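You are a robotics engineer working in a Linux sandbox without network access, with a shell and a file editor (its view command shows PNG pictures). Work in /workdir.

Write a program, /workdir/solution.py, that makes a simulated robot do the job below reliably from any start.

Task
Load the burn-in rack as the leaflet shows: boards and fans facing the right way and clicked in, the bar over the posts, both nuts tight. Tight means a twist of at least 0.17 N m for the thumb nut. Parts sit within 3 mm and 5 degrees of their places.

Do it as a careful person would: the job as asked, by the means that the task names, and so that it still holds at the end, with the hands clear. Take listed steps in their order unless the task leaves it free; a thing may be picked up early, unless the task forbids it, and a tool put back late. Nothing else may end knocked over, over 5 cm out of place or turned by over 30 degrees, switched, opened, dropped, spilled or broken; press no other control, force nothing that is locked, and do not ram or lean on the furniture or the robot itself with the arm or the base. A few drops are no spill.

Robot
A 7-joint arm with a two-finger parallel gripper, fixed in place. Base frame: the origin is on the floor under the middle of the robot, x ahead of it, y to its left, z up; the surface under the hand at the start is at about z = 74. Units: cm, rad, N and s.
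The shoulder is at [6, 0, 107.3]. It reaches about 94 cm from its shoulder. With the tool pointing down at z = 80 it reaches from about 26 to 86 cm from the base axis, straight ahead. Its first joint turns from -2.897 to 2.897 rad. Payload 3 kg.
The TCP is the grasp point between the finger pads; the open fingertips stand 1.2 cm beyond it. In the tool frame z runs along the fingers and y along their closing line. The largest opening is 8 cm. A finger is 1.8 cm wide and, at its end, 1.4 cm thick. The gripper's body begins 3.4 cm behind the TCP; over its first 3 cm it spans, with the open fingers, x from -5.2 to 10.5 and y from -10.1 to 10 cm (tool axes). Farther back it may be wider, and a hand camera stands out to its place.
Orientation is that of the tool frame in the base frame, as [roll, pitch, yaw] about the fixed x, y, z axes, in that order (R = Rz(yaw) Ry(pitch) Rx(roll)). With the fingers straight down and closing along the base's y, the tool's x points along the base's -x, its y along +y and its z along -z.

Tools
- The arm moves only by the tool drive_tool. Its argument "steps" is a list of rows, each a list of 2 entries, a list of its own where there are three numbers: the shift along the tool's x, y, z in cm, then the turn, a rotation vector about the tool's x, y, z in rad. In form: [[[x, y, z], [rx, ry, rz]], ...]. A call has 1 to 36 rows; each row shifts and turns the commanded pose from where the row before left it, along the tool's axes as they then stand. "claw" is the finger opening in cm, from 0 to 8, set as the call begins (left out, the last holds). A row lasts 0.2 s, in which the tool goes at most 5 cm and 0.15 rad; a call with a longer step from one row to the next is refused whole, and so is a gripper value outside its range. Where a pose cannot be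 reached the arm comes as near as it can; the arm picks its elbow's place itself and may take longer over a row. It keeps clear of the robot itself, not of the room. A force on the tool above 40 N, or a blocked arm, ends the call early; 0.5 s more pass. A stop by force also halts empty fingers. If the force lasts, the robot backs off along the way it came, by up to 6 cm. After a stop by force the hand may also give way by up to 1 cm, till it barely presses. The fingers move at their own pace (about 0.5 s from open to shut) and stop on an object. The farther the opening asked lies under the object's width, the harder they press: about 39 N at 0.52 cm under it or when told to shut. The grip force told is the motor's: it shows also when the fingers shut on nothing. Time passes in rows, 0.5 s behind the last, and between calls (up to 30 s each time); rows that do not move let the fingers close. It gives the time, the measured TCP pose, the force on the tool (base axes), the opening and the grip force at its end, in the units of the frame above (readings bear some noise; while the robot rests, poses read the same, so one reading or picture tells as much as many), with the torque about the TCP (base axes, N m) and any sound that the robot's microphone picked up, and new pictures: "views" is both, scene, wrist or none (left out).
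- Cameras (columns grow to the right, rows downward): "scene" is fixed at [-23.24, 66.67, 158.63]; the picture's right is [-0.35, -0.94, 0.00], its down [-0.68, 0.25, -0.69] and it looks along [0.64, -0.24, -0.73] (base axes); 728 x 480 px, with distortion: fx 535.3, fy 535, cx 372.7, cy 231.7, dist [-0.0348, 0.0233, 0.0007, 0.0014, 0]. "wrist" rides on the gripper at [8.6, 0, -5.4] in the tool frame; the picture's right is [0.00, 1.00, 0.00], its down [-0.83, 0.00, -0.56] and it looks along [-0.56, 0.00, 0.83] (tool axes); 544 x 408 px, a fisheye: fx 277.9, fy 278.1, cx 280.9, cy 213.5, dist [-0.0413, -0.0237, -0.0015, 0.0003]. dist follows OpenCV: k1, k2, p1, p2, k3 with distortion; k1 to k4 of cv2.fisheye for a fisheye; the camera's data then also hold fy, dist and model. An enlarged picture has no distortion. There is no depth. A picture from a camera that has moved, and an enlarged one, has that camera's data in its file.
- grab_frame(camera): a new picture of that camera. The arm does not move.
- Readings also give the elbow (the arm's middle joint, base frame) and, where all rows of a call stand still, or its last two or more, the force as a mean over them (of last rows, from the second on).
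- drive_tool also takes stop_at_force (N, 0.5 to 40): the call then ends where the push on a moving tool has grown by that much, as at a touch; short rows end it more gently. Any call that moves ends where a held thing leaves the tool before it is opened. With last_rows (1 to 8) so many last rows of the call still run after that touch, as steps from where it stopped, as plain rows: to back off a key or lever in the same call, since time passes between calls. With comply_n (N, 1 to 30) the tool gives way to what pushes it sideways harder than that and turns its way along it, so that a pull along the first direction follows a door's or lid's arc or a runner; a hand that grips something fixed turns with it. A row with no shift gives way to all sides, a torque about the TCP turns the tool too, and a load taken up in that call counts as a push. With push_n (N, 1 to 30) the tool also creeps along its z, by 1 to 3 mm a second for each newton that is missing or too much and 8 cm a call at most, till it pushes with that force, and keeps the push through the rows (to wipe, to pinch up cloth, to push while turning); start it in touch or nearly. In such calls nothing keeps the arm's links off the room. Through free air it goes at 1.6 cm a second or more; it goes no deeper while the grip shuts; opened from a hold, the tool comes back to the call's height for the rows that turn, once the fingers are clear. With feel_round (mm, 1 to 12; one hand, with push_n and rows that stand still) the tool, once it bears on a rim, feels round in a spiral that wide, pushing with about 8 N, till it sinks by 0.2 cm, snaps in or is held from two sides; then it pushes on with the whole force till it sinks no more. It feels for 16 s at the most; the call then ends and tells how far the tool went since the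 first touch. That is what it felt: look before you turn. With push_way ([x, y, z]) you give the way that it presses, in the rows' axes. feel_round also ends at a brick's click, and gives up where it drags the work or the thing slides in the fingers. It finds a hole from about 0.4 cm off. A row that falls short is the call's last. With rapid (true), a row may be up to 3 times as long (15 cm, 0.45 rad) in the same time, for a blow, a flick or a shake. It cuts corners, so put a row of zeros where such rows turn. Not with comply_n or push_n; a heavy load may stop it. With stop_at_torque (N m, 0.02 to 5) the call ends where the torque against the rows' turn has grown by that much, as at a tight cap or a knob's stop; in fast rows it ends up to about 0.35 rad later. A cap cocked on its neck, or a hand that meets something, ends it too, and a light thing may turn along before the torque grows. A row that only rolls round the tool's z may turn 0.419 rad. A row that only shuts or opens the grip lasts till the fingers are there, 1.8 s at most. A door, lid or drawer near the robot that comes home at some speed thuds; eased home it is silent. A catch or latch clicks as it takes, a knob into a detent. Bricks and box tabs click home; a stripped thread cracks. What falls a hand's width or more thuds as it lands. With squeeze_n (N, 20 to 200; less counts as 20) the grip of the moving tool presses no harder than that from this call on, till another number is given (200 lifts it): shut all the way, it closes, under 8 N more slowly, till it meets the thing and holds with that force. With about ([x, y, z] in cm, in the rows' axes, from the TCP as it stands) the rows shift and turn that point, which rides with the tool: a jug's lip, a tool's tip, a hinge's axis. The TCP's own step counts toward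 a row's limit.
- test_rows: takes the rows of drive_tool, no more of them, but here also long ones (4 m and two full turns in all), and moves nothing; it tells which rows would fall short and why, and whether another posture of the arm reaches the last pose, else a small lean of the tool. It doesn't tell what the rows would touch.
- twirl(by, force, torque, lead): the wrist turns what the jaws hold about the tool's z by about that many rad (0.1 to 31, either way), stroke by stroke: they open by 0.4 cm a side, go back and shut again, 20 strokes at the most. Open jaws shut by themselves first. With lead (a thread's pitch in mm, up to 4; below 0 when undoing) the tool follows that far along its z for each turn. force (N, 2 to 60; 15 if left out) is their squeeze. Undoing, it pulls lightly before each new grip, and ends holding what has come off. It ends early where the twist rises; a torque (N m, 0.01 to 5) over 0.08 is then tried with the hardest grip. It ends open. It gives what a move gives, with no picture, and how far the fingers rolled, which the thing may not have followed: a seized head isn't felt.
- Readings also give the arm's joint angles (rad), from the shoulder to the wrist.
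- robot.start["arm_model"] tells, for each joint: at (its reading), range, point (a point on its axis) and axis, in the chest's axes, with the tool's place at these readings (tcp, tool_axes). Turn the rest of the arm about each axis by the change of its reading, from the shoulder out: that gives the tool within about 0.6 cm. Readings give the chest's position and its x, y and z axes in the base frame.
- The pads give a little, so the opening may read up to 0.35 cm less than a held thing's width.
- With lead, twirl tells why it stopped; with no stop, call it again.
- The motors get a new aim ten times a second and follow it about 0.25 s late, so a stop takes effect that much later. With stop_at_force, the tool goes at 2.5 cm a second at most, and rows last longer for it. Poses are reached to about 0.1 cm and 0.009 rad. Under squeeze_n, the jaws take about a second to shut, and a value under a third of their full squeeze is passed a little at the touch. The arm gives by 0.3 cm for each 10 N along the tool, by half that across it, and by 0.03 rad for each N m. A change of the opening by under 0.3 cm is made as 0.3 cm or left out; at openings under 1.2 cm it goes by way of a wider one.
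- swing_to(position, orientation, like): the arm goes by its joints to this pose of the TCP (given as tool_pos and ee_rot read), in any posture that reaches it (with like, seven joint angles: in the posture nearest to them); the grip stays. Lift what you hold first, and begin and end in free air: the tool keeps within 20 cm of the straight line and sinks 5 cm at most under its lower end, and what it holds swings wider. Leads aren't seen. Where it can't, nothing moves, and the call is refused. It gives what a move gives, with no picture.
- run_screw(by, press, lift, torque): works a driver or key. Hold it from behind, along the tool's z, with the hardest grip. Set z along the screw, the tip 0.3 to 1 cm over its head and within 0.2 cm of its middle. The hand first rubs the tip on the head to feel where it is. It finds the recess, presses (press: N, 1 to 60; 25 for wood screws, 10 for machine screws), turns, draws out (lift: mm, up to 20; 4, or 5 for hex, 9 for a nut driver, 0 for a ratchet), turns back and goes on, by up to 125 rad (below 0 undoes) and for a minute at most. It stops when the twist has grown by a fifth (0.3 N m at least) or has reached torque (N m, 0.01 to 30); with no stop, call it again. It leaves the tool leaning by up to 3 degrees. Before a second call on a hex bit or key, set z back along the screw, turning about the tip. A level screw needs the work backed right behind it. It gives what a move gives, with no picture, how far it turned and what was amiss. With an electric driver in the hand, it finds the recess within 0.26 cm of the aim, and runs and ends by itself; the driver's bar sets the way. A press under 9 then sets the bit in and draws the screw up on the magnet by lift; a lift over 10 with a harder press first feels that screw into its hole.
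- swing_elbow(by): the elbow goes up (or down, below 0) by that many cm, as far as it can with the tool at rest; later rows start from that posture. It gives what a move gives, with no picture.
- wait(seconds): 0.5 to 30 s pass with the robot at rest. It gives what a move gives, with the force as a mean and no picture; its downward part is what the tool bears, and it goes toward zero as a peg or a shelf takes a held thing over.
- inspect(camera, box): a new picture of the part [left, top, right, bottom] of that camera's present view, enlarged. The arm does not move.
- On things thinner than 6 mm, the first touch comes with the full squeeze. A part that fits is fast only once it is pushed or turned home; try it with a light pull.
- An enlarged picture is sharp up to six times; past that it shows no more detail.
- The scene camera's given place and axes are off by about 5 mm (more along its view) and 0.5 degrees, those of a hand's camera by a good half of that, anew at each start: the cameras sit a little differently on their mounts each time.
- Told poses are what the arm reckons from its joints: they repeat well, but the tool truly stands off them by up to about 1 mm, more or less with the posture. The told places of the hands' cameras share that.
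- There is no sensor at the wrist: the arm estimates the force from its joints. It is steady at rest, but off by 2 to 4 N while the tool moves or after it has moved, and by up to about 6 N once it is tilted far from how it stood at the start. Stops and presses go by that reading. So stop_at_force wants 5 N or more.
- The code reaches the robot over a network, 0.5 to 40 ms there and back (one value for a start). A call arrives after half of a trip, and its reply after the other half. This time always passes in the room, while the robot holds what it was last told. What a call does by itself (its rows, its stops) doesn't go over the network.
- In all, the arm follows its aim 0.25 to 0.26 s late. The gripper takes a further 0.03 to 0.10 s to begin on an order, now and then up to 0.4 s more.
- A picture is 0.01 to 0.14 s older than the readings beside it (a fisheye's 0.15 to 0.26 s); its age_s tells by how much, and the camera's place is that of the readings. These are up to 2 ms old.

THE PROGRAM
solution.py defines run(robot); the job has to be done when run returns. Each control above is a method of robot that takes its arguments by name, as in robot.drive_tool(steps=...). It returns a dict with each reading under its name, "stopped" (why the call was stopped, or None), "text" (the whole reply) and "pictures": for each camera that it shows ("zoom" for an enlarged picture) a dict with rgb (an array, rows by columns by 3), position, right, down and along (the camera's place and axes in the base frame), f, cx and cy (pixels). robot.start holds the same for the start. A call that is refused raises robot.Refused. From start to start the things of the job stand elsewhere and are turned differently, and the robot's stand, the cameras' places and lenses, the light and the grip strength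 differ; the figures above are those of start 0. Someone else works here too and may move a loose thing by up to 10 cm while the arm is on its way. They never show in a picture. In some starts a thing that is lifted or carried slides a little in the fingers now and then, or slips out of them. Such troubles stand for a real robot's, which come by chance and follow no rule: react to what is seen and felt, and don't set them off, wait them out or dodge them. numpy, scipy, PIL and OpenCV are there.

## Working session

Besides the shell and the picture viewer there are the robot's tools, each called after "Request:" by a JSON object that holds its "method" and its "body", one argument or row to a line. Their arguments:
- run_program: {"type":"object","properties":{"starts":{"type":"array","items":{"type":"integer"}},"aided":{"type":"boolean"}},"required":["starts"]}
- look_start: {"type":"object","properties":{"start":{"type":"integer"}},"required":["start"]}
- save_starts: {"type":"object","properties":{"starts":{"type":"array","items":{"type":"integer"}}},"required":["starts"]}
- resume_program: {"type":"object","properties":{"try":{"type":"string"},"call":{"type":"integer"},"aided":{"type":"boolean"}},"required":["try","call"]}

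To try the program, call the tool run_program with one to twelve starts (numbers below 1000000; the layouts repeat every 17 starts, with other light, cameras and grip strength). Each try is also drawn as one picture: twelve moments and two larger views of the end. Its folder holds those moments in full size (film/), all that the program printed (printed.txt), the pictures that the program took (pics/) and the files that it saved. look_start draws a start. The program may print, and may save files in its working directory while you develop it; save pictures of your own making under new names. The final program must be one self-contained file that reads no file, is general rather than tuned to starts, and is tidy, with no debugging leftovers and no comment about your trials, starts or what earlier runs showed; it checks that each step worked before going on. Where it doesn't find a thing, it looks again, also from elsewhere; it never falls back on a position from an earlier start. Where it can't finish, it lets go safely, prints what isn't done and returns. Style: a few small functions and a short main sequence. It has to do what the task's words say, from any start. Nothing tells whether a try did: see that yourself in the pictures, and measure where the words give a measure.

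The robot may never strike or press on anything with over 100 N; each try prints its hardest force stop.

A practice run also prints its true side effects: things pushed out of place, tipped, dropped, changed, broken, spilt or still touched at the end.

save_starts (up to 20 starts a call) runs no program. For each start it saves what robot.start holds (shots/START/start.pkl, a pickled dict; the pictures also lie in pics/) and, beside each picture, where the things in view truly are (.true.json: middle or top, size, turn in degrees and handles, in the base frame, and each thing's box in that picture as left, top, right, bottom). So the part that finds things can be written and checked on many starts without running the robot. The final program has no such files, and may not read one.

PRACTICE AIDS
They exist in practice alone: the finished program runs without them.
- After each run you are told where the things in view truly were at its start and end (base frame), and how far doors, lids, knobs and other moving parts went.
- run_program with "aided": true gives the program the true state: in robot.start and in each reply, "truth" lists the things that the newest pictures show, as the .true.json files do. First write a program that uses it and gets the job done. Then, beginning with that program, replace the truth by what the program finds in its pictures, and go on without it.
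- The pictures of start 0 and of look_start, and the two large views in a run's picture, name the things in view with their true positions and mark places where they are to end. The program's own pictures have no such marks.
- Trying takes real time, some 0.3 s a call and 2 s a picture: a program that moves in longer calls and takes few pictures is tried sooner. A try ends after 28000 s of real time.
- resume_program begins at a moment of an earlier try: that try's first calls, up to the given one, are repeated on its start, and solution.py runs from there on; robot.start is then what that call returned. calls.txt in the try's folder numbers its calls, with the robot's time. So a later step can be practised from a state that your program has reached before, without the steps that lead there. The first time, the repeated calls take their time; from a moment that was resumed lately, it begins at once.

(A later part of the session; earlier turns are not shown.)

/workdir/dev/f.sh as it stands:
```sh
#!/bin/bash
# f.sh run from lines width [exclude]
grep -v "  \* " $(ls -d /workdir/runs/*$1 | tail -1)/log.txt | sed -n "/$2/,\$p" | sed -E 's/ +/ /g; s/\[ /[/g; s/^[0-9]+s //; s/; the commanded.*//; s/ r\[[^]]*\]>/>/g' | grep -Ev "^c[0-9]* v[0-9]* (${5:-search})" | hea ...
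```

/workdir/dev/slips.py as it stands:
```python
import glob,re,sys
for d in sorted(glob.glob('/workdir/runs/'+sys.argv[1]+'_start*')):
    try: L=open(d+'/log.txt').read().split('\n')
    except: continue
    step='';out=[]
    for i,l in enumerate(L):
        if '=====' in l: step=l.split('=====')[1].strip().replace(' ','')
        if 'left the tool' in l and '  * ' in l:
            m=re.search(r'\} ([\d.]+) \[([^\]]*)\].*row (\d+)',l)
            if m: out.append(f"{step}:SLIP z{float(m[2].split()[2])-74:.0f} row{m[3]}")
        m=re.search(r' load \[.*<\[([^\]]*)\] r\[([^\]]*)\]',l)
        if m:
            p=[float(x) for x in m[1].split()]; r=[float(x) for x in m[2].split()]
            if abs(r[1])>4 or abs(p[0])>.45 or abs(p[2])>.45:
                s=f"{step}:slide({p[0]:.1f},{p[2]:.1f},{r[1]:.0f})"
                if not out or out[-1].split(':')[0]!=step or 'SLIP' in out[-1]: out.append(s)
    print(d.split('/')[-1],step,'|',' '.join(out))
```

```bash
cd /workdir && dev/f.sh 032_start62 "===== bar 12" 30 190 "joints"; echo; dev/f.sh 032_start64 "===== bar 12" 30 190 "joints"; echo;  dev/f.sh 032_start65 "===== guide 0" 70 190 "joints|load|aim"
```

```text
c1153 v217 ===== bar 12
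c1160 v219 size_up bar<[38.83 23.7 76.86] yaw 127.6 tilt 0.1> [0.73 0.77] [-0.05 0.01 0.02]
c1160 v219 plan bar (1, 1, 0) 0 True <[48.94 35.09 82.26]> lean 0.07 0.03
c1164 v220 hover 0.86 <[0.02 0.01 -0.01]>
c1179 v221 load [0.74 0.72] <[-0.07 0.01 0.02]>
c1183 v221 INJECT bar at [1.23 -2.84 15.46]
c1183 v221 TROUBLE injected
c1199 v225 search bar [0.62@67,12/83 0.54@67,12/93 0.54@67,12/93 0.38@67,12/106 0.37@67,12/113]
c1199 v225 size_up bar<[66.8 12.05 75.17] yaw 103.2 tilt 82.7> [-0.38 0.71 -0.35 0.71] [6.7 -0.06 -3.61]
c1199 v225 plan bar (2, -1, 25) 0 False <[64. 0.77 74.22]> lean 12.68 54.00
c1203 v226 hover 0.67 <[-0.02 -0.02 0. ]>
c1213 v227 load [0.78] <[-0.07 -0.06 0.05]>
c1220 v228 load [0.81] <[-0.15 -0.02 -0.11]>
c1237 v232 search bar [0.63@63,6/92 0.63@63,6/92 0.63@63,6/92 0.63@63,6/92]
c1237 v232 size_up bar<[63.27 5.79 74.77] yaw 6.5 tilt 92.4> [0.02 0.66 -0.22 0.66 0.71] [-0.73 5.79 -2.14]
c1237 v232 plan bar (2, 1, 7) 0 False <[55.45 7.45 74.22]> lean 54.45 22.00
c1241 v233 hover 0.67 <[0.06 0.01 0.13]>
c1254 v234 load [0.81] <[-0.08 0.04 0.06]>
c1260 v235 load [0.72 0.71] <[0.09 0.1 0.17]>
c1276 v239 search bar [0.22@60,27/121 0.04@54,24/0 -0.04@59,23/106 -0.05@60,23/114 -0.06@59,24/107]
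c1276 v239 size_up bar<[55.71 7.83 76.91] yaw -43.8 tilt 16.0> [-0.25 -0.55] [-0.29 -0.17 -0. ]
c1285 v242 search bar [0.40@22,9/92 0.40@22,9/92 0.36@59,28/93 0.35@59,27/93 0.34@22,17/92]
c1306 v248 search bar [0.40@22,9/92 0.40@22,9/92 0.30@32,10/1 0.28@27,12/109 0.24@26,17/92]
c1346 v260 search bar [0.40@36,0/1 0.36@32,-4/92 0.29@32,-4/92 0.22@58,59/92 0.21@57,59/92]
c1346 v260 surveyed [] missing [bar]
c1357 v263 search bar [0.55@75,14/94 0.54@75,14/94 0.47@22,17/93 0.47@22,17/93 0.46@21,17/92 0.46@21,17/92]
c1357 v263 surveyed [bar<[74.64 13.9 75.6 ] yaw -26.4 tilt 93.8>] missing []
c1372 v267 search bar [0.22@55,25/177 0.19@57,24/169 0.15@56,23/158 0.10@75,7/93 0.10@75,7/93]
c1372 v267 size_up bar<[71.97 11.91 75.49] yaw -31.6 tilt 92.5> [-0.14 -0.11 -0.03] [-2.68 -2. -0.11]
c1384 v270 search bar [0.39@84,14/1 0.37@73,47/92 0.37@73,47/92 0.37@72,41/2 0.36@73,47/92]

c1319 v238 ===== bar 12
c1327 v240 size_up bar<[48.66 31.8 76.74] yaw 122.8 tilt 0.0> [0.73 0.79] [0.01 -0.02 -0.04]
c1327 v240 plan bar (1, 1, 0) 0 True <[56.08 41.92 82.26]> lean 0.03 0.01
c1331 v241 hover 0.83 <[0.02 0.03 0.02]>
c1346 v242 load [0.85] <[-0.06 0.01 -0.09]>
c1350 v242 INJECT bar at [0.48 -1.85 15.48]
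c1350 v242 TROUBLE injected
c1368 v246 search bar [0.12@46,9/1 0.04@51,7/140 0.03@53,11/92 -0.02@50,10/96 -0.05@40,3/109]
c1368 v246 size_up bar<[60.22 18.87 76.74] yaw -104.8 tilt 0.0> [-0.52 -0.55 -0.50] [-3.82 2.79 -1.07]
c1379 v249 shifted nut<[68.7 28.07 74.76] yaw 0.1 tilt 2.2> nut<[70.1 27.84 74.8 ] yaw -0.4 tilt 1.6> 0.91
c1379 v249 search bar [0.34@89,37/92 0.34@89,37/92 0.26@84,33/0 0.22@44,47/92 0.22@44,47/92]
c1401 v255 search bar [0.15@86,39/1 0.14@100,-2/1 0.10@79,59/93 0.10@79,59/93 0.09@97,40/93]
c1440 v267 search bar [0.27@52,-1/93 0.26@24,22/92 0.25@24,22/92 0.25@52,-1/92 0.19@52,-3/0]
c1440 v267 surveyed [] missing [bar]
c1450 v270 search bar [0.43@61,34/93 0.43@60,34/93 0.33@87,6/0 0.31@90,37/93 0.31@90,37/93]
c1450 v270 surveyed [bar<[60.74 33.72 76.1 ] yaw 6.4 tilt 92.8>] missing []
c1466 v274 search bar [0.10@56,40/26 0.10@75,43/147 0.10@76,44/147 0.10@57,42/26 0.04@57,41/51]
c1466 v274 size_up bar<[60. 35.17 76.41] yaw -2.1 tilt 84.5> [-0.48 -0.48] [-0.75 1.45 0.31]
c1478 v277 gone holder<[83.47 23.27 75.2 ] yaw -36.9 tilt 0.3> 0.24
c1478 v277 search holder [0.18@79,57/0 0.14@92,17/1]
c1478 v277 search bar [0.34@88,24/93 0.33@88,24/93 0.31@85,21/92 0.31@82,25/0 0.31@63,3/0]
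c1497 v283 gone nut<[83.49 18.95 75.51] yaw -0.2 tilt 1.0> 0.26
c1497 v283 search holder [0.67@83,23/1]
c1497 v283 search bar [0.40@15,43/93 0.26@16,43/0 0.19@50,7/0 0.14@50,8/0 0.14@48,5/93]
c1497 v283 search nut [0.64@83,19/2 0.51@84,19/178 0.40@84,19/46 0.40@83,19/88]
c1537 v295 search bar [0.35@51,-3/27 0.23@24,22/92 0.22@24,22/92 0.21@52,-3/0 0.21@49,-2/92]
c1537 v295 surveyed [holder<[83.47 23.3 75.15] yaw -36.5 tilt 0.6> nut<[83.5 18.98 75.54] yaw -0.3 tilt 1.7>] missing [bar]
c1546 v298 search bar [0.43@50,24/131 0.36@77,38/93 0.36@77,38/93 0.33@80,34/92 0.32@78,34/0]
c1546 v298 surveyed [bar<[49.77 24.16 77.48] yaw 76.8 tilt 130.8>] missing []
c1546 v298 TROUBLE a bar was not found

c92 v29 ===== guide 0
c98 v31 size_up guide<[58.93 23.24 76.1 ] yaw -41.2 tilt 0.0> [0.92 0.80 0.85 0.77 0.97] [0.01 -0.07 -0.27]
c98 v31 plan guide (0, 1, 0) 0 True <[53.54 46.38 75.35]> lean 0.03 0.01
c106 v32 hover 1.00 <[0.01 0.02 -0.02]>
c122 v33 INJECT guide at [9.6 -9.28 5.82]
c122 v33 TROUBLE injected
c136 v36 search guide [0.75@50,30/94 0.75@50,30/94 0.64@50,30/89 0.64@50,30/89 0.56@50,30/88 0.56@50,30/88]
c136 v36 surveyed [guide<[50.39 30.39 75.63] yaw -161.0 tilt 94.5>] missing []
c143 v38 size_up guide<[50.4 30.42 75.7 ] yaw 19.1 tilt 79.2> [0.86 0.71 0.91 0.69] [0. 0.04 0.07]
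c143 v38 plan guide (11, 1, 35) 0 False <[50. 28.1 83.5]> lean 31.91 55.00
c148 v39 hover 1.00 <[0.02 -0.01 -0.01]>
c187 v45 search guide [-0.38@34,14/61 -0.38@41,8/56 -0.38@34,11/171 -0.38@38,17/27 -0.38@41,17/141]
c187 v45 size_up guide<[52.13 26.32 83.43] yaw -177.9 tilt 90.0> [-0.32 -0.33 -0.32 -0.33 -0.32 -0.33 -0.62 -0.34] [2.13 0.32 -0.07]
c199 v48 search guide [0.57@80,24/180 0.57@80,24/180 0.57@80,24/180 0.57@80,24/180 0.55@80,24/0 0.55@80,24/0]
c199 v48 surveyed [guide<[79.53 24.23 76.83] yaw 169.6 tilt 179.8>] missing []
c212 v52 search guide [-0.11@83,38/92 -0.38@78,7/154 -0.38@75,12/82 -0.38@83,32/37 -0.38@73,13/130]
c212 v52 size_up guide<[78.56 22.92 76.84] yaw 165.7 tilt 180.0> [-0.25 -0.27 -0.26 -0.58 -0.57 -0.57 -0.58 -0.28 -0.20] [-0.96 -1.32 0.01]
c224 v55 search guide [0.04@83,47/87 0.02@87,51/66 0.00@54,46/0 0.00@46,40/90 0.00@46,40/90]
c244 v61 search guide [0.26@90,48/92 0.22@93,45/108 0.14@88,51/91 0.00@78,54/90 0.00@78,54/90]
c284 v73 search guide [0.64@76,19/1 0.64@76,19/1 0.64@76,19/180 0.64@76,19/180 0.61@76,19/0 0.61@76,19/0]
c284 v73 surveyed [guide<[75.7 18.58 76.1 ] yaw -51.5 tilt 0.6>] missing []
c303 v77 search guide [0.60@76,19/180 0.60@76,19/180 0.59@76,19/0 0.59@76,19/0 0.57@76,19/0 0.57@76,19/0]
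c303 v77 size_up guide<[75.71 18.61 76.07] yaw 128.4 tilt 0.1> [0.58 0.61 0.56 0.61 0.61 0.58 0.60 0.56 0.60 0.60 0.04] [0.02 0.04 -0.02]
c303 v77 plan guide (2, 1, 0) 0 True <[53.54 46.38 75.35]> lean 0.11 0.01
c307 v78 hover 0.98 <[-0.01 -0.01 -0. ]>
c336 v81 lowered <[0.09 -0.01 -0.1 ]> [0.1 0.5 -0.5]
c343 v83 sits guide [0.87 0.89 0.91 0.94] [0.01 -0.01 0.01] [0.02 -0.07 -179.97]
c354 v86 sits guide [0.56 0.75 0.63 0.87] [0.03 -0.01 0.02] [0.04 -0.68 179.99]
c361 v88 size_up guide<[53.58 46.38 77.44] yaw -44.6 tilt 0.0> [0.69 0.82 0.74 0.91 0.96] [0.04 0.01 -0.01]
c361 v88 plan guide (0, 1, 0) 0 True <[53.54 46.38 75.35]> lean 0.05 0.01
c365 v89 hover 1.00 <[0.04 0.05 -0.01]>
c395 v92 lowered <[0.02 0.02 -0.03]> [0.7 -0.2 0.8]
c402 v94 sits guide [0.97 0.87 0.92 0.82] [-0.01 0.03 -0.1 ] [0.01 -0.51 0.02]
c402 v94 ===== guide 1
c415 v98 search guide [0.10@89,33/77 0.02@82,34/115 -0.01@88,30/64 -0.08@86,33/77 -0.29@84,27/100]
c415 v98 size_up guide<[79.07 20.59 76.07] yaw 115.2 tilt 0.0> [-0.35 -0.37 -0.35 -0.34 -0.63 -0.36 -0.63 -0.33 -0.28] [3.37 1.99 0.01]
c425 v101 search guide [0.51@53,46/179 0.48@53,46/180 0.45@90,49/0 0.43@53,46/0 0.41@90,49/180]
c425 v101 surveyed [guide<[53.32 46.25 77.45] yaw -44.4 tilt 179.1>] missing []
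c437 v105 search guide [0.04@65,55/110 0.03@63,50/25 0.01@64,54/129 -0.03@65,45/151 -0.06@69,60/43]
c437 v105 size_up guide<[53.51 46.34 77.44] yaw 135.2 tilt 178.0> [0.59 0.64 0.63 0.64 0.60 0.61 0.62 0.66 0.63] [0.19 0.09 -0.01]
c437 v105 plan guide (17, -1, 0) 0 False <[44. 36. 78.2]> lean 1.99 0.00
c443 v106 hover 0.93 <[0.01 -0. 0. ]>
c460 v107 INJECT guide at [-0.86 -7.02 5.51]
c460 v107 TROUBLE injected
c476 v110 search guide [0.73@46,40/180 -0.16@50,43/3]
c476 v110 surveyed [guide<[45.78 39.91 76.09] yaw 130.4 tilt 179.9>] missing []
c482 v112 size_up guide<[45.77 39.92 76.03] yaw 130.4 tilt 0.0> [0.62 0.88 0.61 0.79 0.93] [-0.01 0. -0.06]
c482 v112 plan guide (0, -1, 0) 0 True <[48.97 41.76 75.35]> lean 0.05 0.01
c488 v113 hover 0.99 <[-0.04 -0.04 -0. ]>
c521 v116 lowered <[-0.01 0. -0.02]> [0.8 -0.5 1.4]
c528 v118 sits guide [0.99 0.89 0.94 0.84] [-0. 0. -0.06] [-0.21 0.39 -0. ]
c528 v118 ===== board 2
c535 v120 size_up board<[29.52 55.76 79.41] yaw -104.5 tilt 3.6> [0.82] [-0.06 -0. 0.09]
c535 v120 plan board (0, -1, 0) 0 True <[45.92 49.34 76.19]> lean 3.64 0.01
c539 v121 hover 0.98 <[0.01 -0.01 -0.02]>
c577 v126 lowered <[-0.02 0.04 0.13]> [0. -0.7 0.7]
c580 v127 pressed 15 <[45.2 48.71 84.45]> [-2.8 -4.2 14.6]
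c581 v127 pressed 20 <[45.18 48.65 84.39]> [-5.7 -7.5 20.1]
c585 v128 sits board [0.82] [-0. -0.01 0.01] [-0.04 0.1 -0.1 ]
c585 v128 ===== board 3
c592 v130 size_up board<[30.37 58.96 79.37] yaw -104.5 tilt 3.6> [0.83] [-0.03 -0. 0.07]
c592 v130 plan board (0, -1, 0) 0 True <[48.05 47.23 76.19]> lean 3.60 0.01
c596 v131 hover 0.96 <[-0.01 -0.01 -0.01]>
c633 v136 lowered <[0.01 0.01 0.12]> [-0.1 0.8 0.7]
c636 v137 pressed 15 <[47.26 46.68 84.39]> [-3.2 -2.7 13.6]
c637 v137 pressed 20 <[47.26 46.58 84.28]> [-3.9 -5.1 18.2]
c641 v138 sits board [0.88] [0. -0.01 0.01] [0.03 0.08 0.22]
c641 v138 ===== board 4
c647 v140 size_up board<[31.26 62.15 79.36] yaw -104.4 tilt 3.6> [0.84] [0.05 -0.01 0.09]
c647 v140 plan board (0, -1, 0) 0 True <[50.19 45.12 76.19]> lean 3.64 0.01
```

View /workdir/runs/032_start62/film.png

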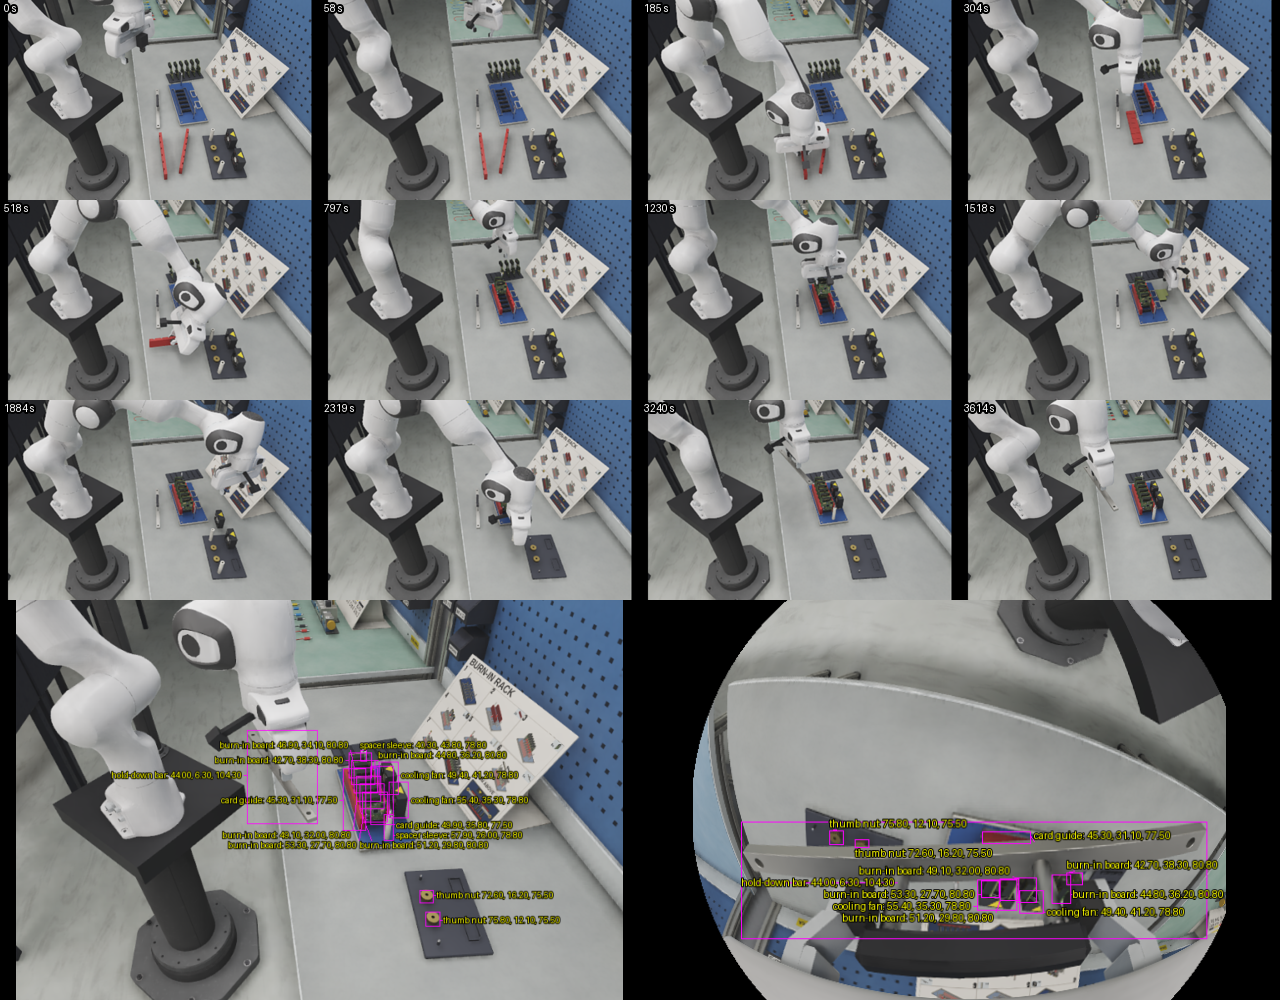

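```bash
cd /workdir && for r in 02 03; do python dev/slips.py "$r?" ; done | grep -o "[a-z]*[0-9]*:SLIP" | sed 's/[0-9]*:SLIP//' | sort | uniq -c; grep -h INJECT runs/032*/log.txt | awk '{print $5}' | sort | uniq -c; dev/f.sh 032_start65 "c143 v38 plan" 14 190 "joints"; grep -E "^[0-9]+s c1[5-8][0-9] " runs/032_start65/log.txt | grep '\* ' | cut -c1-250; dev/f.sh 032_start65 "===== bar 12" 40 190 "joints|search|load|hover"; cat dev/sv.py dev/mv.py
```

```text
     21 board
      6 fan
     11 guide
      8 nut
      7 sleeve
      4 bar
     16 board
     12 fan
      9 guide
      3 nut
      5 sleeve
c143 v38 plan guide (11, 1, 35) 0 False <[50. 28.1 83.5]> lean 31.91 55.00
c148 v39 hover 1.00 <[0.02 -0.01 -0.01]>
c160 v40 load [0.98] <[0.06 0.04 0.03]>
c167 v41 load [0.91] <[0.31 -0.05 0. ]>
c187 v45 search guide [-0.38@34,14/61 -0.38@41,8/56 -0.38@34,11/171 -0.38@38,17/27 -0.38@41,17/141]
c187 v45 size_up guide<[52.13 26.32 83.43] yaw -177.9 tilt 90.0> [-0.32 -0.33 -0.32 -0.33 -0.32 -0.33 -0.62 -0.34] [2.13 0.32 -0.07]
c199 v48 search guide [0.57@80,24/180 0.57@80,24/180 0.57@80,24/180 0.57@80,24/180 0.55@80,24/0 0.55@80,24/0]
c199 v48 surveyed [guide<[79.53 24.23 76.83] yaw 169.6 tilt 179.8>] missing []
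c212 v52 search guide [-0.11@83,38/92 -0.38@78,7/154 -0.38@75,12/82 -0.38@83,32/37 -0.38@73,13/130]
c212 v52 size_up guide<[78.56 22.92 76.84] yaw 165.7 tilt 180.0> [-0.25 -0.27 -0.26 -0.58 -0.57 -0.57 -0.58 -0.28 -0.20] [-0.96 -1.32 0.01]
c224 v55 search guide [0.04@83,47/87 0.02@87,51/66 0.00@54,46/0 0.00@46,40/90 0.00@46,40/90]
c244 v61 search guide [0.26@90,48/92 0.22@93,45/108 0.14@88,51/91 0.00@78,54/90 0.00@78,54/90]
c284 v73 search guide [0.64@76,19/1 0.64@76,19/1 0.64@76,19/180 0.64@76,19/180 0.61@76,19/0 0.61@76,19/0]
c284 v73 surveyed [guide<[75.7 18.58 76.1 ] yaw -51.5 tilt 0.6>] missing []
1108s c164 v40   * swing_elbow {'by': 20} 422.60 [50.99 26.03 86.09] [-0.10 1.50 -1.40] 4.17 out of reach, approached as far as the arm can: row 1
1113s c169 v41   * drive_tool {'stop_at_force': 6} 428.40 [50.75 25.93 83.68] [-0.70 0.40 1.20] 4.17 stopped in row 9: the force on the tool changed by as much as was asked; the commanded pose now lies on the row's line, as far along as the tool got
1114s c171 v41   * drive_tool {} 432.60 [54.82 25.93 86.50] [-0.20 0.60 0.30] 5.07 heard: thud, thud
1120s c173 v41   * swing_elbow {'by': 20} 439.50 [52.36 26.11 98.25] [0.30 0.00 -0.30] 5.07 out of reach, approached as far as the arm can: row 1
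1123s c177 v42   * swing_elbow {'by': 20} 447.90 [50.13 23.82 98.23] [-0.20 0.00 -0.40] 5.07 out of reach, approached as far as the arm can: row 1
1135s c181 v43   * swing_elbow {'by': 20} 453.90 [50.12 22.27 100.88] [-1.00 1.20 0.20] 5.07 out of reach, approached as far as the arm can: row 1
1138s c185 v44   * swing_elbow {'by': 20} 462.30 [53.63 26.07 100.89] [0.40 -0.30 -0.20] 5.07 out of reach, approached as far as the arm can: row 1
1241s c189 v45   * swing_elbow {'by': 20} 488.70 [55.06 21.47 97.11] [-1.60 0.10 0.70] 5.07 out of reach, approached as far as the arm can: row 1
c1433 v277 ===== bar 12
c1449 v281 size_up bar<[34.09 42.5 74.66] yaw 126.9 tilt 92.5> [0.04 0.72 -0.16 0.72 0.77] [3.15 3.74 -2.09]
c1449 v281 plan bar (2, 1, -45) 0 False None lean 2.46 False
c1469 v283 TROUBLE the bar cannot be turned upright
c1479 v285 size_up bar<[34.11 42.03 74.64] yaw 127.0 tilt 92.5> [0.72 0.76] [-0.05 0.01 -0.03]
c1479 v285 plan bar (2, 1, -45) 0 False None lean 2.47 False
c1498 v287 TROUBLE the bar cannot be turned upright
c1510 v289 size_up bar<[34.02 42.04 74.63] yaw 127.0 tilt 92.5> [0.72 0.77] [-0.04 -0.02 -0.05]
c1510 v289 plan bar (2, 1, -35) 0 False None lean 12.46 False
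c1525 v291 TROUBLE the bar cannot be turned upright
c1537 v293 size_up bar<[33.93 41.95 74.65] yaw 127.1 tilt 92.5> [0.73 0.77] [-0.05 -0.04 -0.02]
c1537 v293 plan bar (2, 1, -35) 0 False None lean 12.47 False
c1550 v295 TROUBLE the bar cannot be turned upright
c1562 v297 size_up bar<[33.96 41.93 74.62] yaw 127.1 tilt 92.5> [0.73 0.77] [-0.05 -0.04 -0.03]
c1562 v297 plan bar (2, 1, -45) 0 False None lean 2.47 False
c1579 v299 TROUBLE the bar cannot be turned upright
c1591 v301 size_up bar<[34.07 42.08 74.65] yaw 127.1 tilt 92.5> [0.71 0.76] [-0.01 -0.03 -0.03]
c1591 v301 plan bar (2, 1, -45) 0 False None lean 2.47 False
c1609 v303 TROUBLE the bar cannot be turned upright
c1619 v305 size_up bar<[33.92 41.9 74.63] yaw 127.1 tilt 92.5> [0.73 0.77] [-0.04 -0.02 -0.08]
c1619 v305 plan bar (2, 1, -25) 0 False None lean 22.46 False
c1639 v307 TROUBLE the bar cannot be turned upright
c1649 v309 size_up bar<[34. 42.06 74.66] yaw 127.1 tilt 92.5> [0.74 0.78] [-0.1 -0.02 -0.01]
c1649 v309 plan bar (2, 1, -25) 0 False None lean 22.47 False
c1664 v311 TROUBLE the bar cannot be turned upright
c1676 v313 size_up bar<[34.04 42. 74.61] yaw 127.2 tilt 92.5> [0.72 0.77] [-0.07 -0.02 -0.05]
c1676 v313 plan bar (2, 1, -35) 0 False None lean 12.46 False
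c1677 v313 Traceback (most recent call last):
 File "solution.py", line 1795, in run
 install(cell, to_do[0])
 ~~~~~~~^^^^^^^^^^^^^^^^
 File "solution.py", line 1875, in install
 try: _install(cell, step)
 ~~~~~~~~^^^^^^^^^^^^
 File "solution.py", line 1769, in install
 if move_on(cell, step):
 ~~~~~~~^^^^^^^^^^^^
 File "solution.py", line 1703, in move_on
 take(cell, part, grasp)
 ~~~~^^^^^^^^^^^^^^^^^^^
exec(open('/workdir/dev/base.py').read())
# usage: sv.py run cols width i j k ...   (overlay with the things known at the next view)
V=load_views(sys.argv[1]); idx=[int(a) for a in sys.argv[4:]]
ims=[]
for i in idx:
    v=V[i]; w=V[min(i+1,len(V)-1)]
    T=list(w.things)+([v.load] if v.load else [])
    ims.append(overlay(v,[t for t in T if v.shows(v.project(t.corners),-20).any()]) if int(sys.argv[3])>0 else v.rgb)
tile(ims,int(sys.argv[2]),'v/a.png',w=abs(int(sys.argv[3])),names=idx)
exec(open('/workdir/dev/base.py').read())
# usage: mv.py cols width run:idx ...
ims=[];names=[];C={}
for a in sys.argv[3:]:
    r,i=a.split(':'); i=int(i)
    if r not in C: C={r:load_views(r)}
    V=C[r]; v=V[i]; w=V[min(i+1,len(V)-1)]
    T=list(w.things)+([v.load] if v.load else [])
    ims.append(overlay(v,[t for t in T if v.shows(v.project(t.corners),-20).any()]) if int(sys.argv[2])>0 else v.rgb); names.append(a)
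tile(ims,int(sys.argv[1]),'v/a.png',w=abs(int(sys.argv[2])),names=names)
```

```bash
cd /workdir && grep -E " c(160|167) " runs/032_start65/log.txt | cut -c1-200; python dev/sv.py 032_start65 3 420 37 38 39 40 41 42; grep -h -B1 -A14 "plan guide.* 83\.5" runs/03[12]*/log.txt runs/029*/log.txt | grep -E "plan guide|load|heard|size_up" | cut -c1-200
```

```text
1073s c160 v40 load [0.98] <[0.06 0.04 0.03] r[-0.03 -0.08 -0.41]>
1111s c167 v41 load [0.91] <[ 0.31 -0.05  0.  ] r[ 0.04  0.2  -0.49]>
783s c197 v43 size_up guide<[59.96 22.64 74.62] yaw 131.6 tilt 90.0> [0.88 0.71 0.94 0.71 0.99] [-0.02  0.   -0.01]
950s c197 v43 plan guide (7, -1, 7) 0 False <[60.52 17.48 83.5 ] r[ 35.18  84.92 -35.18]> lean 51.91 38.00
967s c220 v45 load [0.98] <[0.04 0.   0.11] r[ 0.16 -0.22 -0.5 ]>
998s c225 v46 load [0.93] <[0.02 0.13 0.01] r[ 0.03 -0.09 -0.65]>
1016s c235 v48 size_up guide<[62.04 15.95 83.54] yaw 1.1 tilt 89.9> [0.95 0.80 0.94 0.80] [ 0.04 -0.05  0.04]
1205s c235 v48 plan guide (0, -1, 35) 0 False <[56. 22. 74.] r[  0.  -0. -45.]> lean 54.89 35.00
1220s c254 v50 load [0.86] <[0.05 0.02 0.09] r[0.03 0.16 0.05]>
1241s c260 v51 load [0.89] <[-0.12  0.08 -0.02] r[ 0.08  1.02 -0.01]>
1256s c270 v53 size_up guide<[56.04 22.1  76.13] yaw -44.9 tilt 0.0> [0.92 0.78 0.86 0.75 0.97] [0.04 0.1  0.03]
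830s c186 v39 size_up guide<[55.93 16.06 74.76] yaw 135.2 tilt 90.0> [0.90 0.67 0.87 0.68 0.96] [-0.07  0.06  0.17]
976s c186 v39 plan guide (11, 1, 35) 0 False <[56.  18.1 83.5] r[ 69.28 -69.28  69.28]> lean 34.98 55.00
991s c206 v41 load [0.98] <[-0.02 -0.15  0.21] r[ 0.16 -0.1  -0.03]>
1017s c210 v42 load [0.98] <[ 0.06 -0.12  0.16] r[0.06 0.34 0.08]>
1037s c221 v44 size_up guide<[55.96 16.1  83.55] yaw -91.2 tilt 90.0> [0.97 0.82 0.96 0.81] [-0.04  0.1   0.05]
1201s c221 v44 plan guide (0, 1, 35) 0 False <[48. 22. 74.] r[ -0.   0. -90.]> lean 55.05 35.00
1216s c240 v46 load [0.88] <[-0.01 -0.11  0.03] r[-0.14  0.45 -0.03]>
1246s c245 v47 load [0.96] <[0.08 0.05 0.07] r[0.   1.95 0.38]>
1260s c255 v49 size_up guide<[48.15 22.14 76.21] yaw -89.9 tilt 0.1> [0.92 0.66 0.85 0.65 1.00] [0.15 0.14 0.11]
1266s c255 v49 plan guide (0, -1, 0) 0 True <[38.39 45.45 75.36] r[ -0.    -0.03 -45.07]> lean 0.05 0.03
585s c146 v34 size_up guide<[52.53 17.7  74.64] yaw -45.4 tilt 90.0> [0.89 0.90 0.87 0.83 0.94] [0.02 0.02 0.01]
769s c146 v34 plan guide (10, -1, 7) 0 False <[64.52  5.48 83.5 ] r[100.84 -41.77 100.84]> lean 52.05 38.00
783s c162 v36 load [0.94] <[-0.05  0.02  0.08] r[ 0.01  0.06 -0.02]>
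812s c167 v37 load [0.91] <[-0.06  0.11 -0.05] r[-0.08  0.   -0.06]>
832s c177 v39 size_up guide<[65.94  4.09 83.59] yaw -127.9 tilt 90.0> [0.94 0.85 0.90 0.84] [-0.06  0.09  0.09]
1063s c177 v39 plan guide (0, 1, 35) 0 False <[58.  8. 74.] r[-0.  0. 45.]> lean 55.01 35.00
1081s c196 v41 load [0.85] <[-0.01 -0.03  0.03] r[-0.02  0.04 -0.11]>
1117s c201 v42 load [0.92] <[-0.09  0.14 -0.06] r[0.16 1.06 0.04]>
1138s c211 v44 size_up guide<[58.02  7.99 76.24] yaw 45.4 tilt 0.1> [0.91 0.75 0.85 0.72 0.95] [ 0.02 -0.01  0.14]
1149s c211 v44 plan guide (0, 1, 0) 0 True <[45.17 31.29 75.36] r[  0.03   0.01 -44.81]> lean 0.07 0.03
1160s c230 v46 load [0.97] <[-0.02  0.16  0.08] r[ 0.18 -0.37 -0.2 ]>
893s c143 v38 size_up guide<[50.4  30.42 75.7 ] yaw 19.1 tilt 79.2> [0.86 0.71 0.91 0.69] [0.   0.04 0.07]
1058s c143 v38 plan guide (11, 1, 35) 0 False <[50.  28.1 83.5] r[ 69.28 -69.28  69.28]> lean 31.91 55.00
1073s c160 v40 load [0.98] <[0.06 0.04 0.03] r[-0.03 -0.08 -0.41]>
1111s c167 v41 load [0.91] <[ 0.31 -0.05  0.  ] r[ 0.04  0.2  -0.49]>
1114s c171 v41   * drive_tool {} 432.60 [54.82 25.93 86.50] [-0.20 0.60 0.30] 5.07 heard: thud, thud
1236s c187 v45 size_up guide<[52.13 26.32 83.43] yaw -177.9 tilt 90.0> [-0.32 -0.33 -0.32 -0.33 -0.32 -0.33 -0.62 -0.34] [ 2.13  0.32 -0.07]
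1168s c238 v50 size_up guide<[56.82 23.97 74.61] yaw -76.1 tilt 90.0> [0.94 0.91 0.86 0.90 0.99] [-0.04  0.02 -0.03]
1357s c238 v50 plan guide (10, -1, 7) 0 False <[58.52 15.48 83.5 ] r[100.84 -41.77 100.84]> lean 52.02 38.00
1371s c256 v52 load [0.95] <[0.01 0.03 0.04] r[ 0.2  -0.07 -0.58]>
1398s c262 v53 load [0.93] <[ 0.15 -0.15  0.14] r[ 0.6  -0.1  -0.54]>
1413s c275 v55 size_up guide<[60.02 14.02 83.51] yaw 108.7 tilt 89.9> [0.96 0.90 0.91 0.87] [0.02 0.02 0.01]
1634s c275 v55 plan guide (0, 1, 35) 0 False <[60. 18. 74.] r[0. 0. 0.]> lean 54.93 35.00
1652s c295 v57 load [0.82] <[ 0.09 -0.04  0.11] r[-0.09  0.78  0.2 ]>
1691s c300 v58 load [0.95] <[-0.16 -0.12  0.07] r[-0.15  0.87  0.29]>
675s c179 v37 size_up guide<[38.4  40.15 74.61] yaw -60.0 tilt 90.0> [0.87 0.84 0.78 0.85 0.92] [-0.   -0.03  0.01]
842s c179 v37 plan guide (8, 1, -7) 0 False <[18.52 57.48 83.5 ] r[ 35.18  84.92 -35.18]> lean 38.03 52.00
861s c201 v39 load [0.94] <[0.03 0.04 0.  ] r[-0.03  0.1  -0.06]>
895s c207 v40 load [0.86] <[-0.03  0.09 -0.05] r[-0.05 -0.05 -0.03]>
914s c219 v42 size_up guide<[19.99 56.   83.49] yaw 27.7 tilt 90.0> [0.93 0.91 0.91 0.89] [-0.01  0.   -0.01]
1067s c219 v42 plan guide (0, -1, 35) 0 False <[54. 22. 74.] r[  0.  -0. -90.]> lean 54.96 35.00
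```

View /workdir/v/a.png

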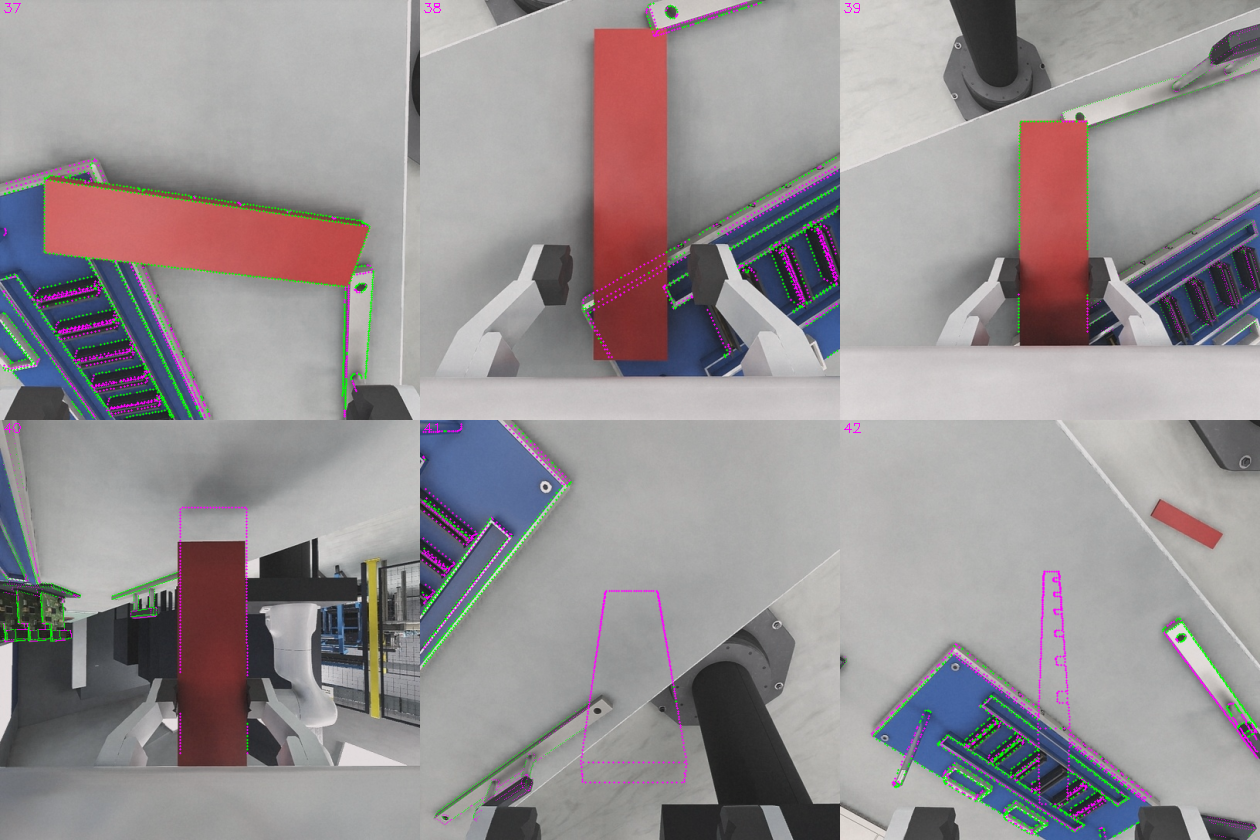

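```bash
cd /workdir && dev/f.sh 032_start51 "===== sleeve 11" 14 190 "joints|load|hover"; dev/f.sh 032_start61 "===== sleeve 11" 18 190 "joints|load|hover"; dev/f.sh 032_start66 "===== fan 8" 26 190 "joints|load|hover"; dev/f.sh 032_start67 "===== nut 14" 16 190 "joints|load|hover"; ls runs/032_start61/film | tail -4
```

```text
c1163 v216 ===== sleeve 11
c1179 v220 search sleeve [0.63@48,50/148 0.62@48,50/32 0.62@48,50/32 0.61@48,50/32 0.61@48,50/32 0.61@48,50/32]
c1179 v220 size_up sleeve<[47.94 49.56 82.76] yaw 42.0 tilt 147.7> [0.67 0.69 0.69 0.67] [0.01 0.02 0.02]
c1179 v220 TROUBLE the hand finds no way to take a sleeve
c1191 v224 search sleeve [0.59@48,50/32 0.59@48,50/148 0.59@48,50/148 0.58@48,50/32 0.58@48,50/32 0.58@48,50/32]
c1191 v224 size_up sleeve<[47.94 49.55 82.76] yaw 146.7 tilt 32.3> [0.64 0.64 0.64 0.64] [-0. -0.01 -0. ]
c1191 v224 TROUBLE the hand finds no way to take a sleeve
c1203 v228 search sleeve [0.61@48,50/148 0.60@48,50/32 0.60@48,50/32 0.59@48,50/32 0.59@48,50/32 0.55@48,50/147]
c1203 v228 size_up sleeve<[47.93 49.54 82.74] yaw 134.9 tilt 32.0> [0.64 0.66 0.67 0.67] [-0.01 -0.01 -0.02]
c1203 v228 TROUBLE the hand finds no way to take a sleeve
c1215 v232 search sleeve [0.68@48,50/32 0.68@48,50/32 0.68@48,50/32 0.68@48,50/148 0.67@48,50/32 0.65@48,50/32]
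c1215 v232 size_up sleeve<[47.93 49.56 82.76] yaw 132.4 tilt 32.2> [0.67 0.66 0.66 0.66] [0.01 0.02 0.02]
c1215 v232 TROUBLE the hand finds no way to take a sleeve
c1226 v235 search sleeve [0.64@48,50/33 0.64@48,50/33 0.64@48,50/147 0.52@27,64/0 0.34@48,49/146]
c806 v158 ===== sleeve 11
c828 v164 search sleeve [0.40@65,36/102 0.38@70,28/90 0.36@65,36/84 0.33@65,36/92 0.23@55,42/90]
c872 v176 search sleeve [0.40@54,37/91 0.39@61,35/89 0.17@69,32/113 0.10@69,31/128 0.02@72,29/77]
c872 v176 surveyed [] missing [sleeve]
c895 v182 search sleeve [0.27@67,34/88 0.26@60,38/90 0.22@67,28/102 0.22@67,34/82 0.19@68,28/110]
c940 v194 search sleeve [0.41@61,35/89 0.34@65,35/110 0.33@65,36/91 0.30@62,35/88 0.29@70,28/90]
c940 v194 surveyed [] missing [sleeve]
c960 v200 search sleeve [0.25@60,38/90 0.24@60,38/90 0.22@70,28/90 0.08@69,28/90 0.04@65,36/80]
c1006 v212 search sleeve [0.38@61,35/89 0.31@62,35/88 0.23@45,24/77 0.18@72,27/89 0.09@68,33/93]
c1006 v212 surveyed [] missing [sleeve]
c1025 v218 search sleeve [0.24@61,38/90 0.15@44,44/7 0.12@67,37/108 0.04@67,34/80 0.00@71,34/90]
c1070 v230 search sleeve [0.41@61,35/89 0.37@65,36/98 0.31@65,36/78 0.31@70,28/90 0.19@67,34/91]
c1070 v230 surveyed [] missing [sleeve]
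c1070 v230 TROUBLE a sleeve was not found
c1090 v236 search sleeve [0.25@67,34/95 0.25@60,38/90 0.16@71,33/99 0.06@70,28/86 0.03@72,30/97]
c1135 v248 search sleeve [0.35@61,35/90 0.30@62,35/88 0.18@65,36/68 0.17@68,34/69 0.14@67,34/94]
c1135 v248 surveyed [] missing [sleeve]
c1154 v254 search sleeve [0.29@70,28/89 0.17@55,41/90 0.16@66,37/103 0.09@67,34/83 0.00@72,34/90]
c912 v164 ===== fan 8
c918 v166 size_up fan<[70.68 42.2 75.79] yaw -134.8 tilt 98.5> [0.86 0.71 0.55 0.57 0.64 0.57] [0.01 0.15 -0.11]
c918 v166 plan fan (6, 1, -45) 0 False <[60. 10.63 75.26]> lean 8.62 0.00
c938 v168 INJECT fan at [29.04 -1. 5.38]
c938 v168 TROUBLE injected
c951 v171 gone nut<[71.2 25.03 75.55] yaw 0.2 tilt 1.2> -0.06
c951 v171 search fan [0.37@68,27/92 0.37@68,28/90 0.36@68,27/91 0.35@68,26/96 0.35@68,27/88]
c951 v171 search nut [0.51@61,37/1 0.12@61,38/180 0.12@61,38/49 0.09@61,38/88 0.08@63,55/93]
c971 v177 shifted magazine<[27.6 67.38 74.72] yaw -141.7 tilt 0.3> magazine<[27.71 66.98 74.69] yaw -141.9 tilt 0.7> 0.85
c971 v177 search fan [0.48@17,7/91 0.40@23,8/90 0.39@18,7/89 0.39@18,7/89 0.37@68,28/90]
c971 v177 surveyed [nut<[60.91 37.19 74.65] yaw -1.4 tilt 1.0> fan<[17.4 7.03 75.15] yaw -174.4 tilt 90.7>] missing []
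c971 v177 search fan []
c971 v177 size_up fan<[17.4 7.03 75.25] yaw -174.4 tilt 90.0> [0.00 0.00 0.00 0.00 0.00 0.00 0.00 0.00 0.00 0.00 0.05] [-0. -0. 0.1]
c980 v180 search fan [0.00@67,26/94 0.00@50,55/0]
c1002 v186 shifted bar<[38.45 42.05 76.72] yaw 142.0 tilt 0.4> bar<[38.42 41.98 77.03] yaw 142.1 tilt 0.2> 0.74
c1002 v186 search fan [0.49@68,27/91 0.48@69,27/91 0.47@69,27/89 0.42@68,27/92 0.42@68,27/92]
c1002 v186 surveyed [fan<[68.3 26.6 76.37] yaw -157.8 tilt 91.1>] missing []
c1015 v190 search fan [0.32@68,27/92 0.31@68,27/91 0.30@69,26/91 0.28@68,27/78 0.28@68,27/88]
c1015 v190 size_up fan<[68.45 26.91 76.13] yaw 111.2 tilt 82.0> [0.31 -0.02 0.25 0.35 0.39 0.37 0.17 0.26 0.35 0.39] [0.14 0.31 -0.24]
c1025 v193 search fan [0.39@68,27/86 0.39@68,27/92 0.37@68,26/93 0.37@51,54/90 0.36@68,27/92]
c1043 v199 search fan [0.43@29,20/90 0.41@50,5/1 0.40@68,27/93 0.39@68,27/92 0.36@68,27/92]
c1043 v199 surveyed [fan<[29.43 19.86 75.27] yaw 38.9 tilt 89.5>] missing []
c1055 v203 search fan [0.10@20,16/123 0.09@22,13/147 -0.14@21,16/122 -0.15@19,18/73 -0.18@21,15/118]
c1055 v203 size_up fan<[30.77 19.89 75.26] yaw -143.2 tilt 90.0> [-0.28 -0.28 -0.30 -0.28 -0.28 -0.28 -0.28 -0.29 -0.27 -0.28 -0.22] [1.34 0.03 -0.01]
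c1066 v206 search fan [0.42@17,43/15 0.35@19,41/91 0.34@18,42/91 0.33@16,44/1 0.32@16,44/1]
c1066 v206 surveyed [fan<[17.09 42.83 77.82] yaw -43.1 tilt 14.7>] missing []
c1154 v191 ===== nut 14
c1161 v193 size_up nut<[62.73 36.39 75.57] yaw -2.9 tilt 0.0> [0.85 0.87] [-0.07 0.04 0.03]
c1161 v193 plan nut (0, -1, 0) 0 True <[54.51 43.65 83.05]> lean 0.01 0.02
c1183 v195 INJECT nut at [15.68 2.83 11.75]
c1183 v195 TROUBLE injected
c1196 v198 search nut [0.57@55,49/95 0.53@55,49/94 0.52@55,48/89 0.44@55,49/95 0.44@55,48/47]
c1196 v198 surveyed [nut<[54.68 48.76 76.6 ] yaw 17.2 tilt 95.1>] missing []
c1210 v202 search nut [0.57@55,48/90 0.53@55,48/90 0.49@55,48/90 0.48@55,48/90 0.46@55,48/90 0.45@55,48/90]
c1210 v202 size_up nut<[54.78 48.28 76.56] yaw -164.1 tilt 90.0> [0.38 0.51 0.35 0.49 0.57] [0.1 -0.48 -0.05]
c1210 v202 drag <[55.35 48.72 79.61]> [9.22 -16.28 -0. ]
c1231 v205 search nut [0.58@55,48/89 0.46@55,49/47 0.46@55,49/3 0.41@54,49/178 -0.37@64,32/33]
c1231 v205 surveyed [nut<[54.81 48.25 76.5 ] yaw -164.9 tilt 88.9>] missing []
c1243 v209 search nut [0.67@55,48/90 0.55@55,48/90 0.27@55,48/44]
c1243 v209 size_up nut<[54.76 48.23 76.58] yaw -163.6 tilt 90.0> [0.56 0.56 0.57 0.56 0.62] [-0.05 -0.03 0.08]
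c1243 v209 drag <[55.33 48.67 79.63]> [9.24 -16.23 -0. ]
c1262 v212 search nut [0.54@55,48/89 0.43@55,49/3 0.38@54,49/178 0.37@55,48/46 -0.37@64,32/33]
08_1981s.png
09_2437s.png
10_3338s.png
11_3677s.png
```

```bash
cd /workdir && grep -h INJECT runs/032_start51/log.txt runs/032_start61/log.txt | cut -c1-100; grep -A12 "===== sleeve 10" runs/032_start51/log.txt | cut -c1-150| grep -v '\* '; python dev/mv.py 4 -400 032_start51:218 032_start51:219 032_start61:158 032_start61:160 032_start61:173 032_start61:174 032_start66:168 032_start66:188 032_start66:189 032_start67:198 032_start67:200 032_start67:201; ls runs/032_start61
```

```text
429s c80 v21 INJECT guide at [ 9.26 -4.06  6.92]
2568s c832 v152 INJECT fan at [10.88  9.28  6.77]
3885s c1071 v195 INJECT sleeve at [ 1.53  5.39 12.89]
1267s c580 v111 INJECT fan at [25.86  8.93  5.96]
1404s c672 v127 INJECT sleeve at [ 4.55 12.68  6.17]
3806s c1048 v191 ===== sleeve 10
3819s c1054 v193 size_up sleeve<[57.94 37.17 78.35] yaw 7.5 tilt 0.0> [0.78 0.83] [ 0.   -0.02  0.11]
3857s c1054 v193 plan sleeve (0, -1, 0) 0 True <[36.61 61.53 75.37] r[ 0.04 -0.01 15.04]> lean 0.05 0.04
3862s c1058 v194 hover 0.99 <[ 0.01  0.01 -0.02] r[ 0.52 -0.12 -0.12]>
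3868s c1068 v195 load [0.54 0.89] <[-0.01  0.16  0.04] r[ 0.81  0.14 -0.21]>
3885s c1071 v195 INJECT sleeve at [ 1.53  5.39 12.89]
3885s c1071 v195 TROUBLE injected
4148s c1083 v198 search sleeve [0.62@48,50/148 0.62@48,50/148 0.39@48,49/148 0.39@48,49/148 0.39@48,49/32]
4148s c1083 v198 surveyed [sleeve<[47.96 49.58 82.74] yaw 88.9 tilt 147.7>] missing []
4345s c1095 v202 search sleeve [0.70@48,50/32 0.69@48,50/32 0.69@48,50/148 0.69@48,50/32 0.68@48,50/148 0.49@48,50/33]
4366s c1095 v202 size_up sleeve<[47.95 49.56 82.78] yaw 92.1 tilt 148.0> [0.66 0.68 0.69 0.68] [-0.01 -0.02  0.04]
4403s c1095 v202 TROUBLE the hand finds no way to take a sleeve
calls.txt
cp0.pkl
cp1.pkl
cp10.pkl
cp11.pkl
cp2.pkl
cp3.pkl
cp4.pkl
cp5.pkl
cp6.pkl
cp7.pkl
cp8.pkl
cp9.pkl
film
film.png
log.txt
pics
printed.txt
solution.py
views.pkl
```

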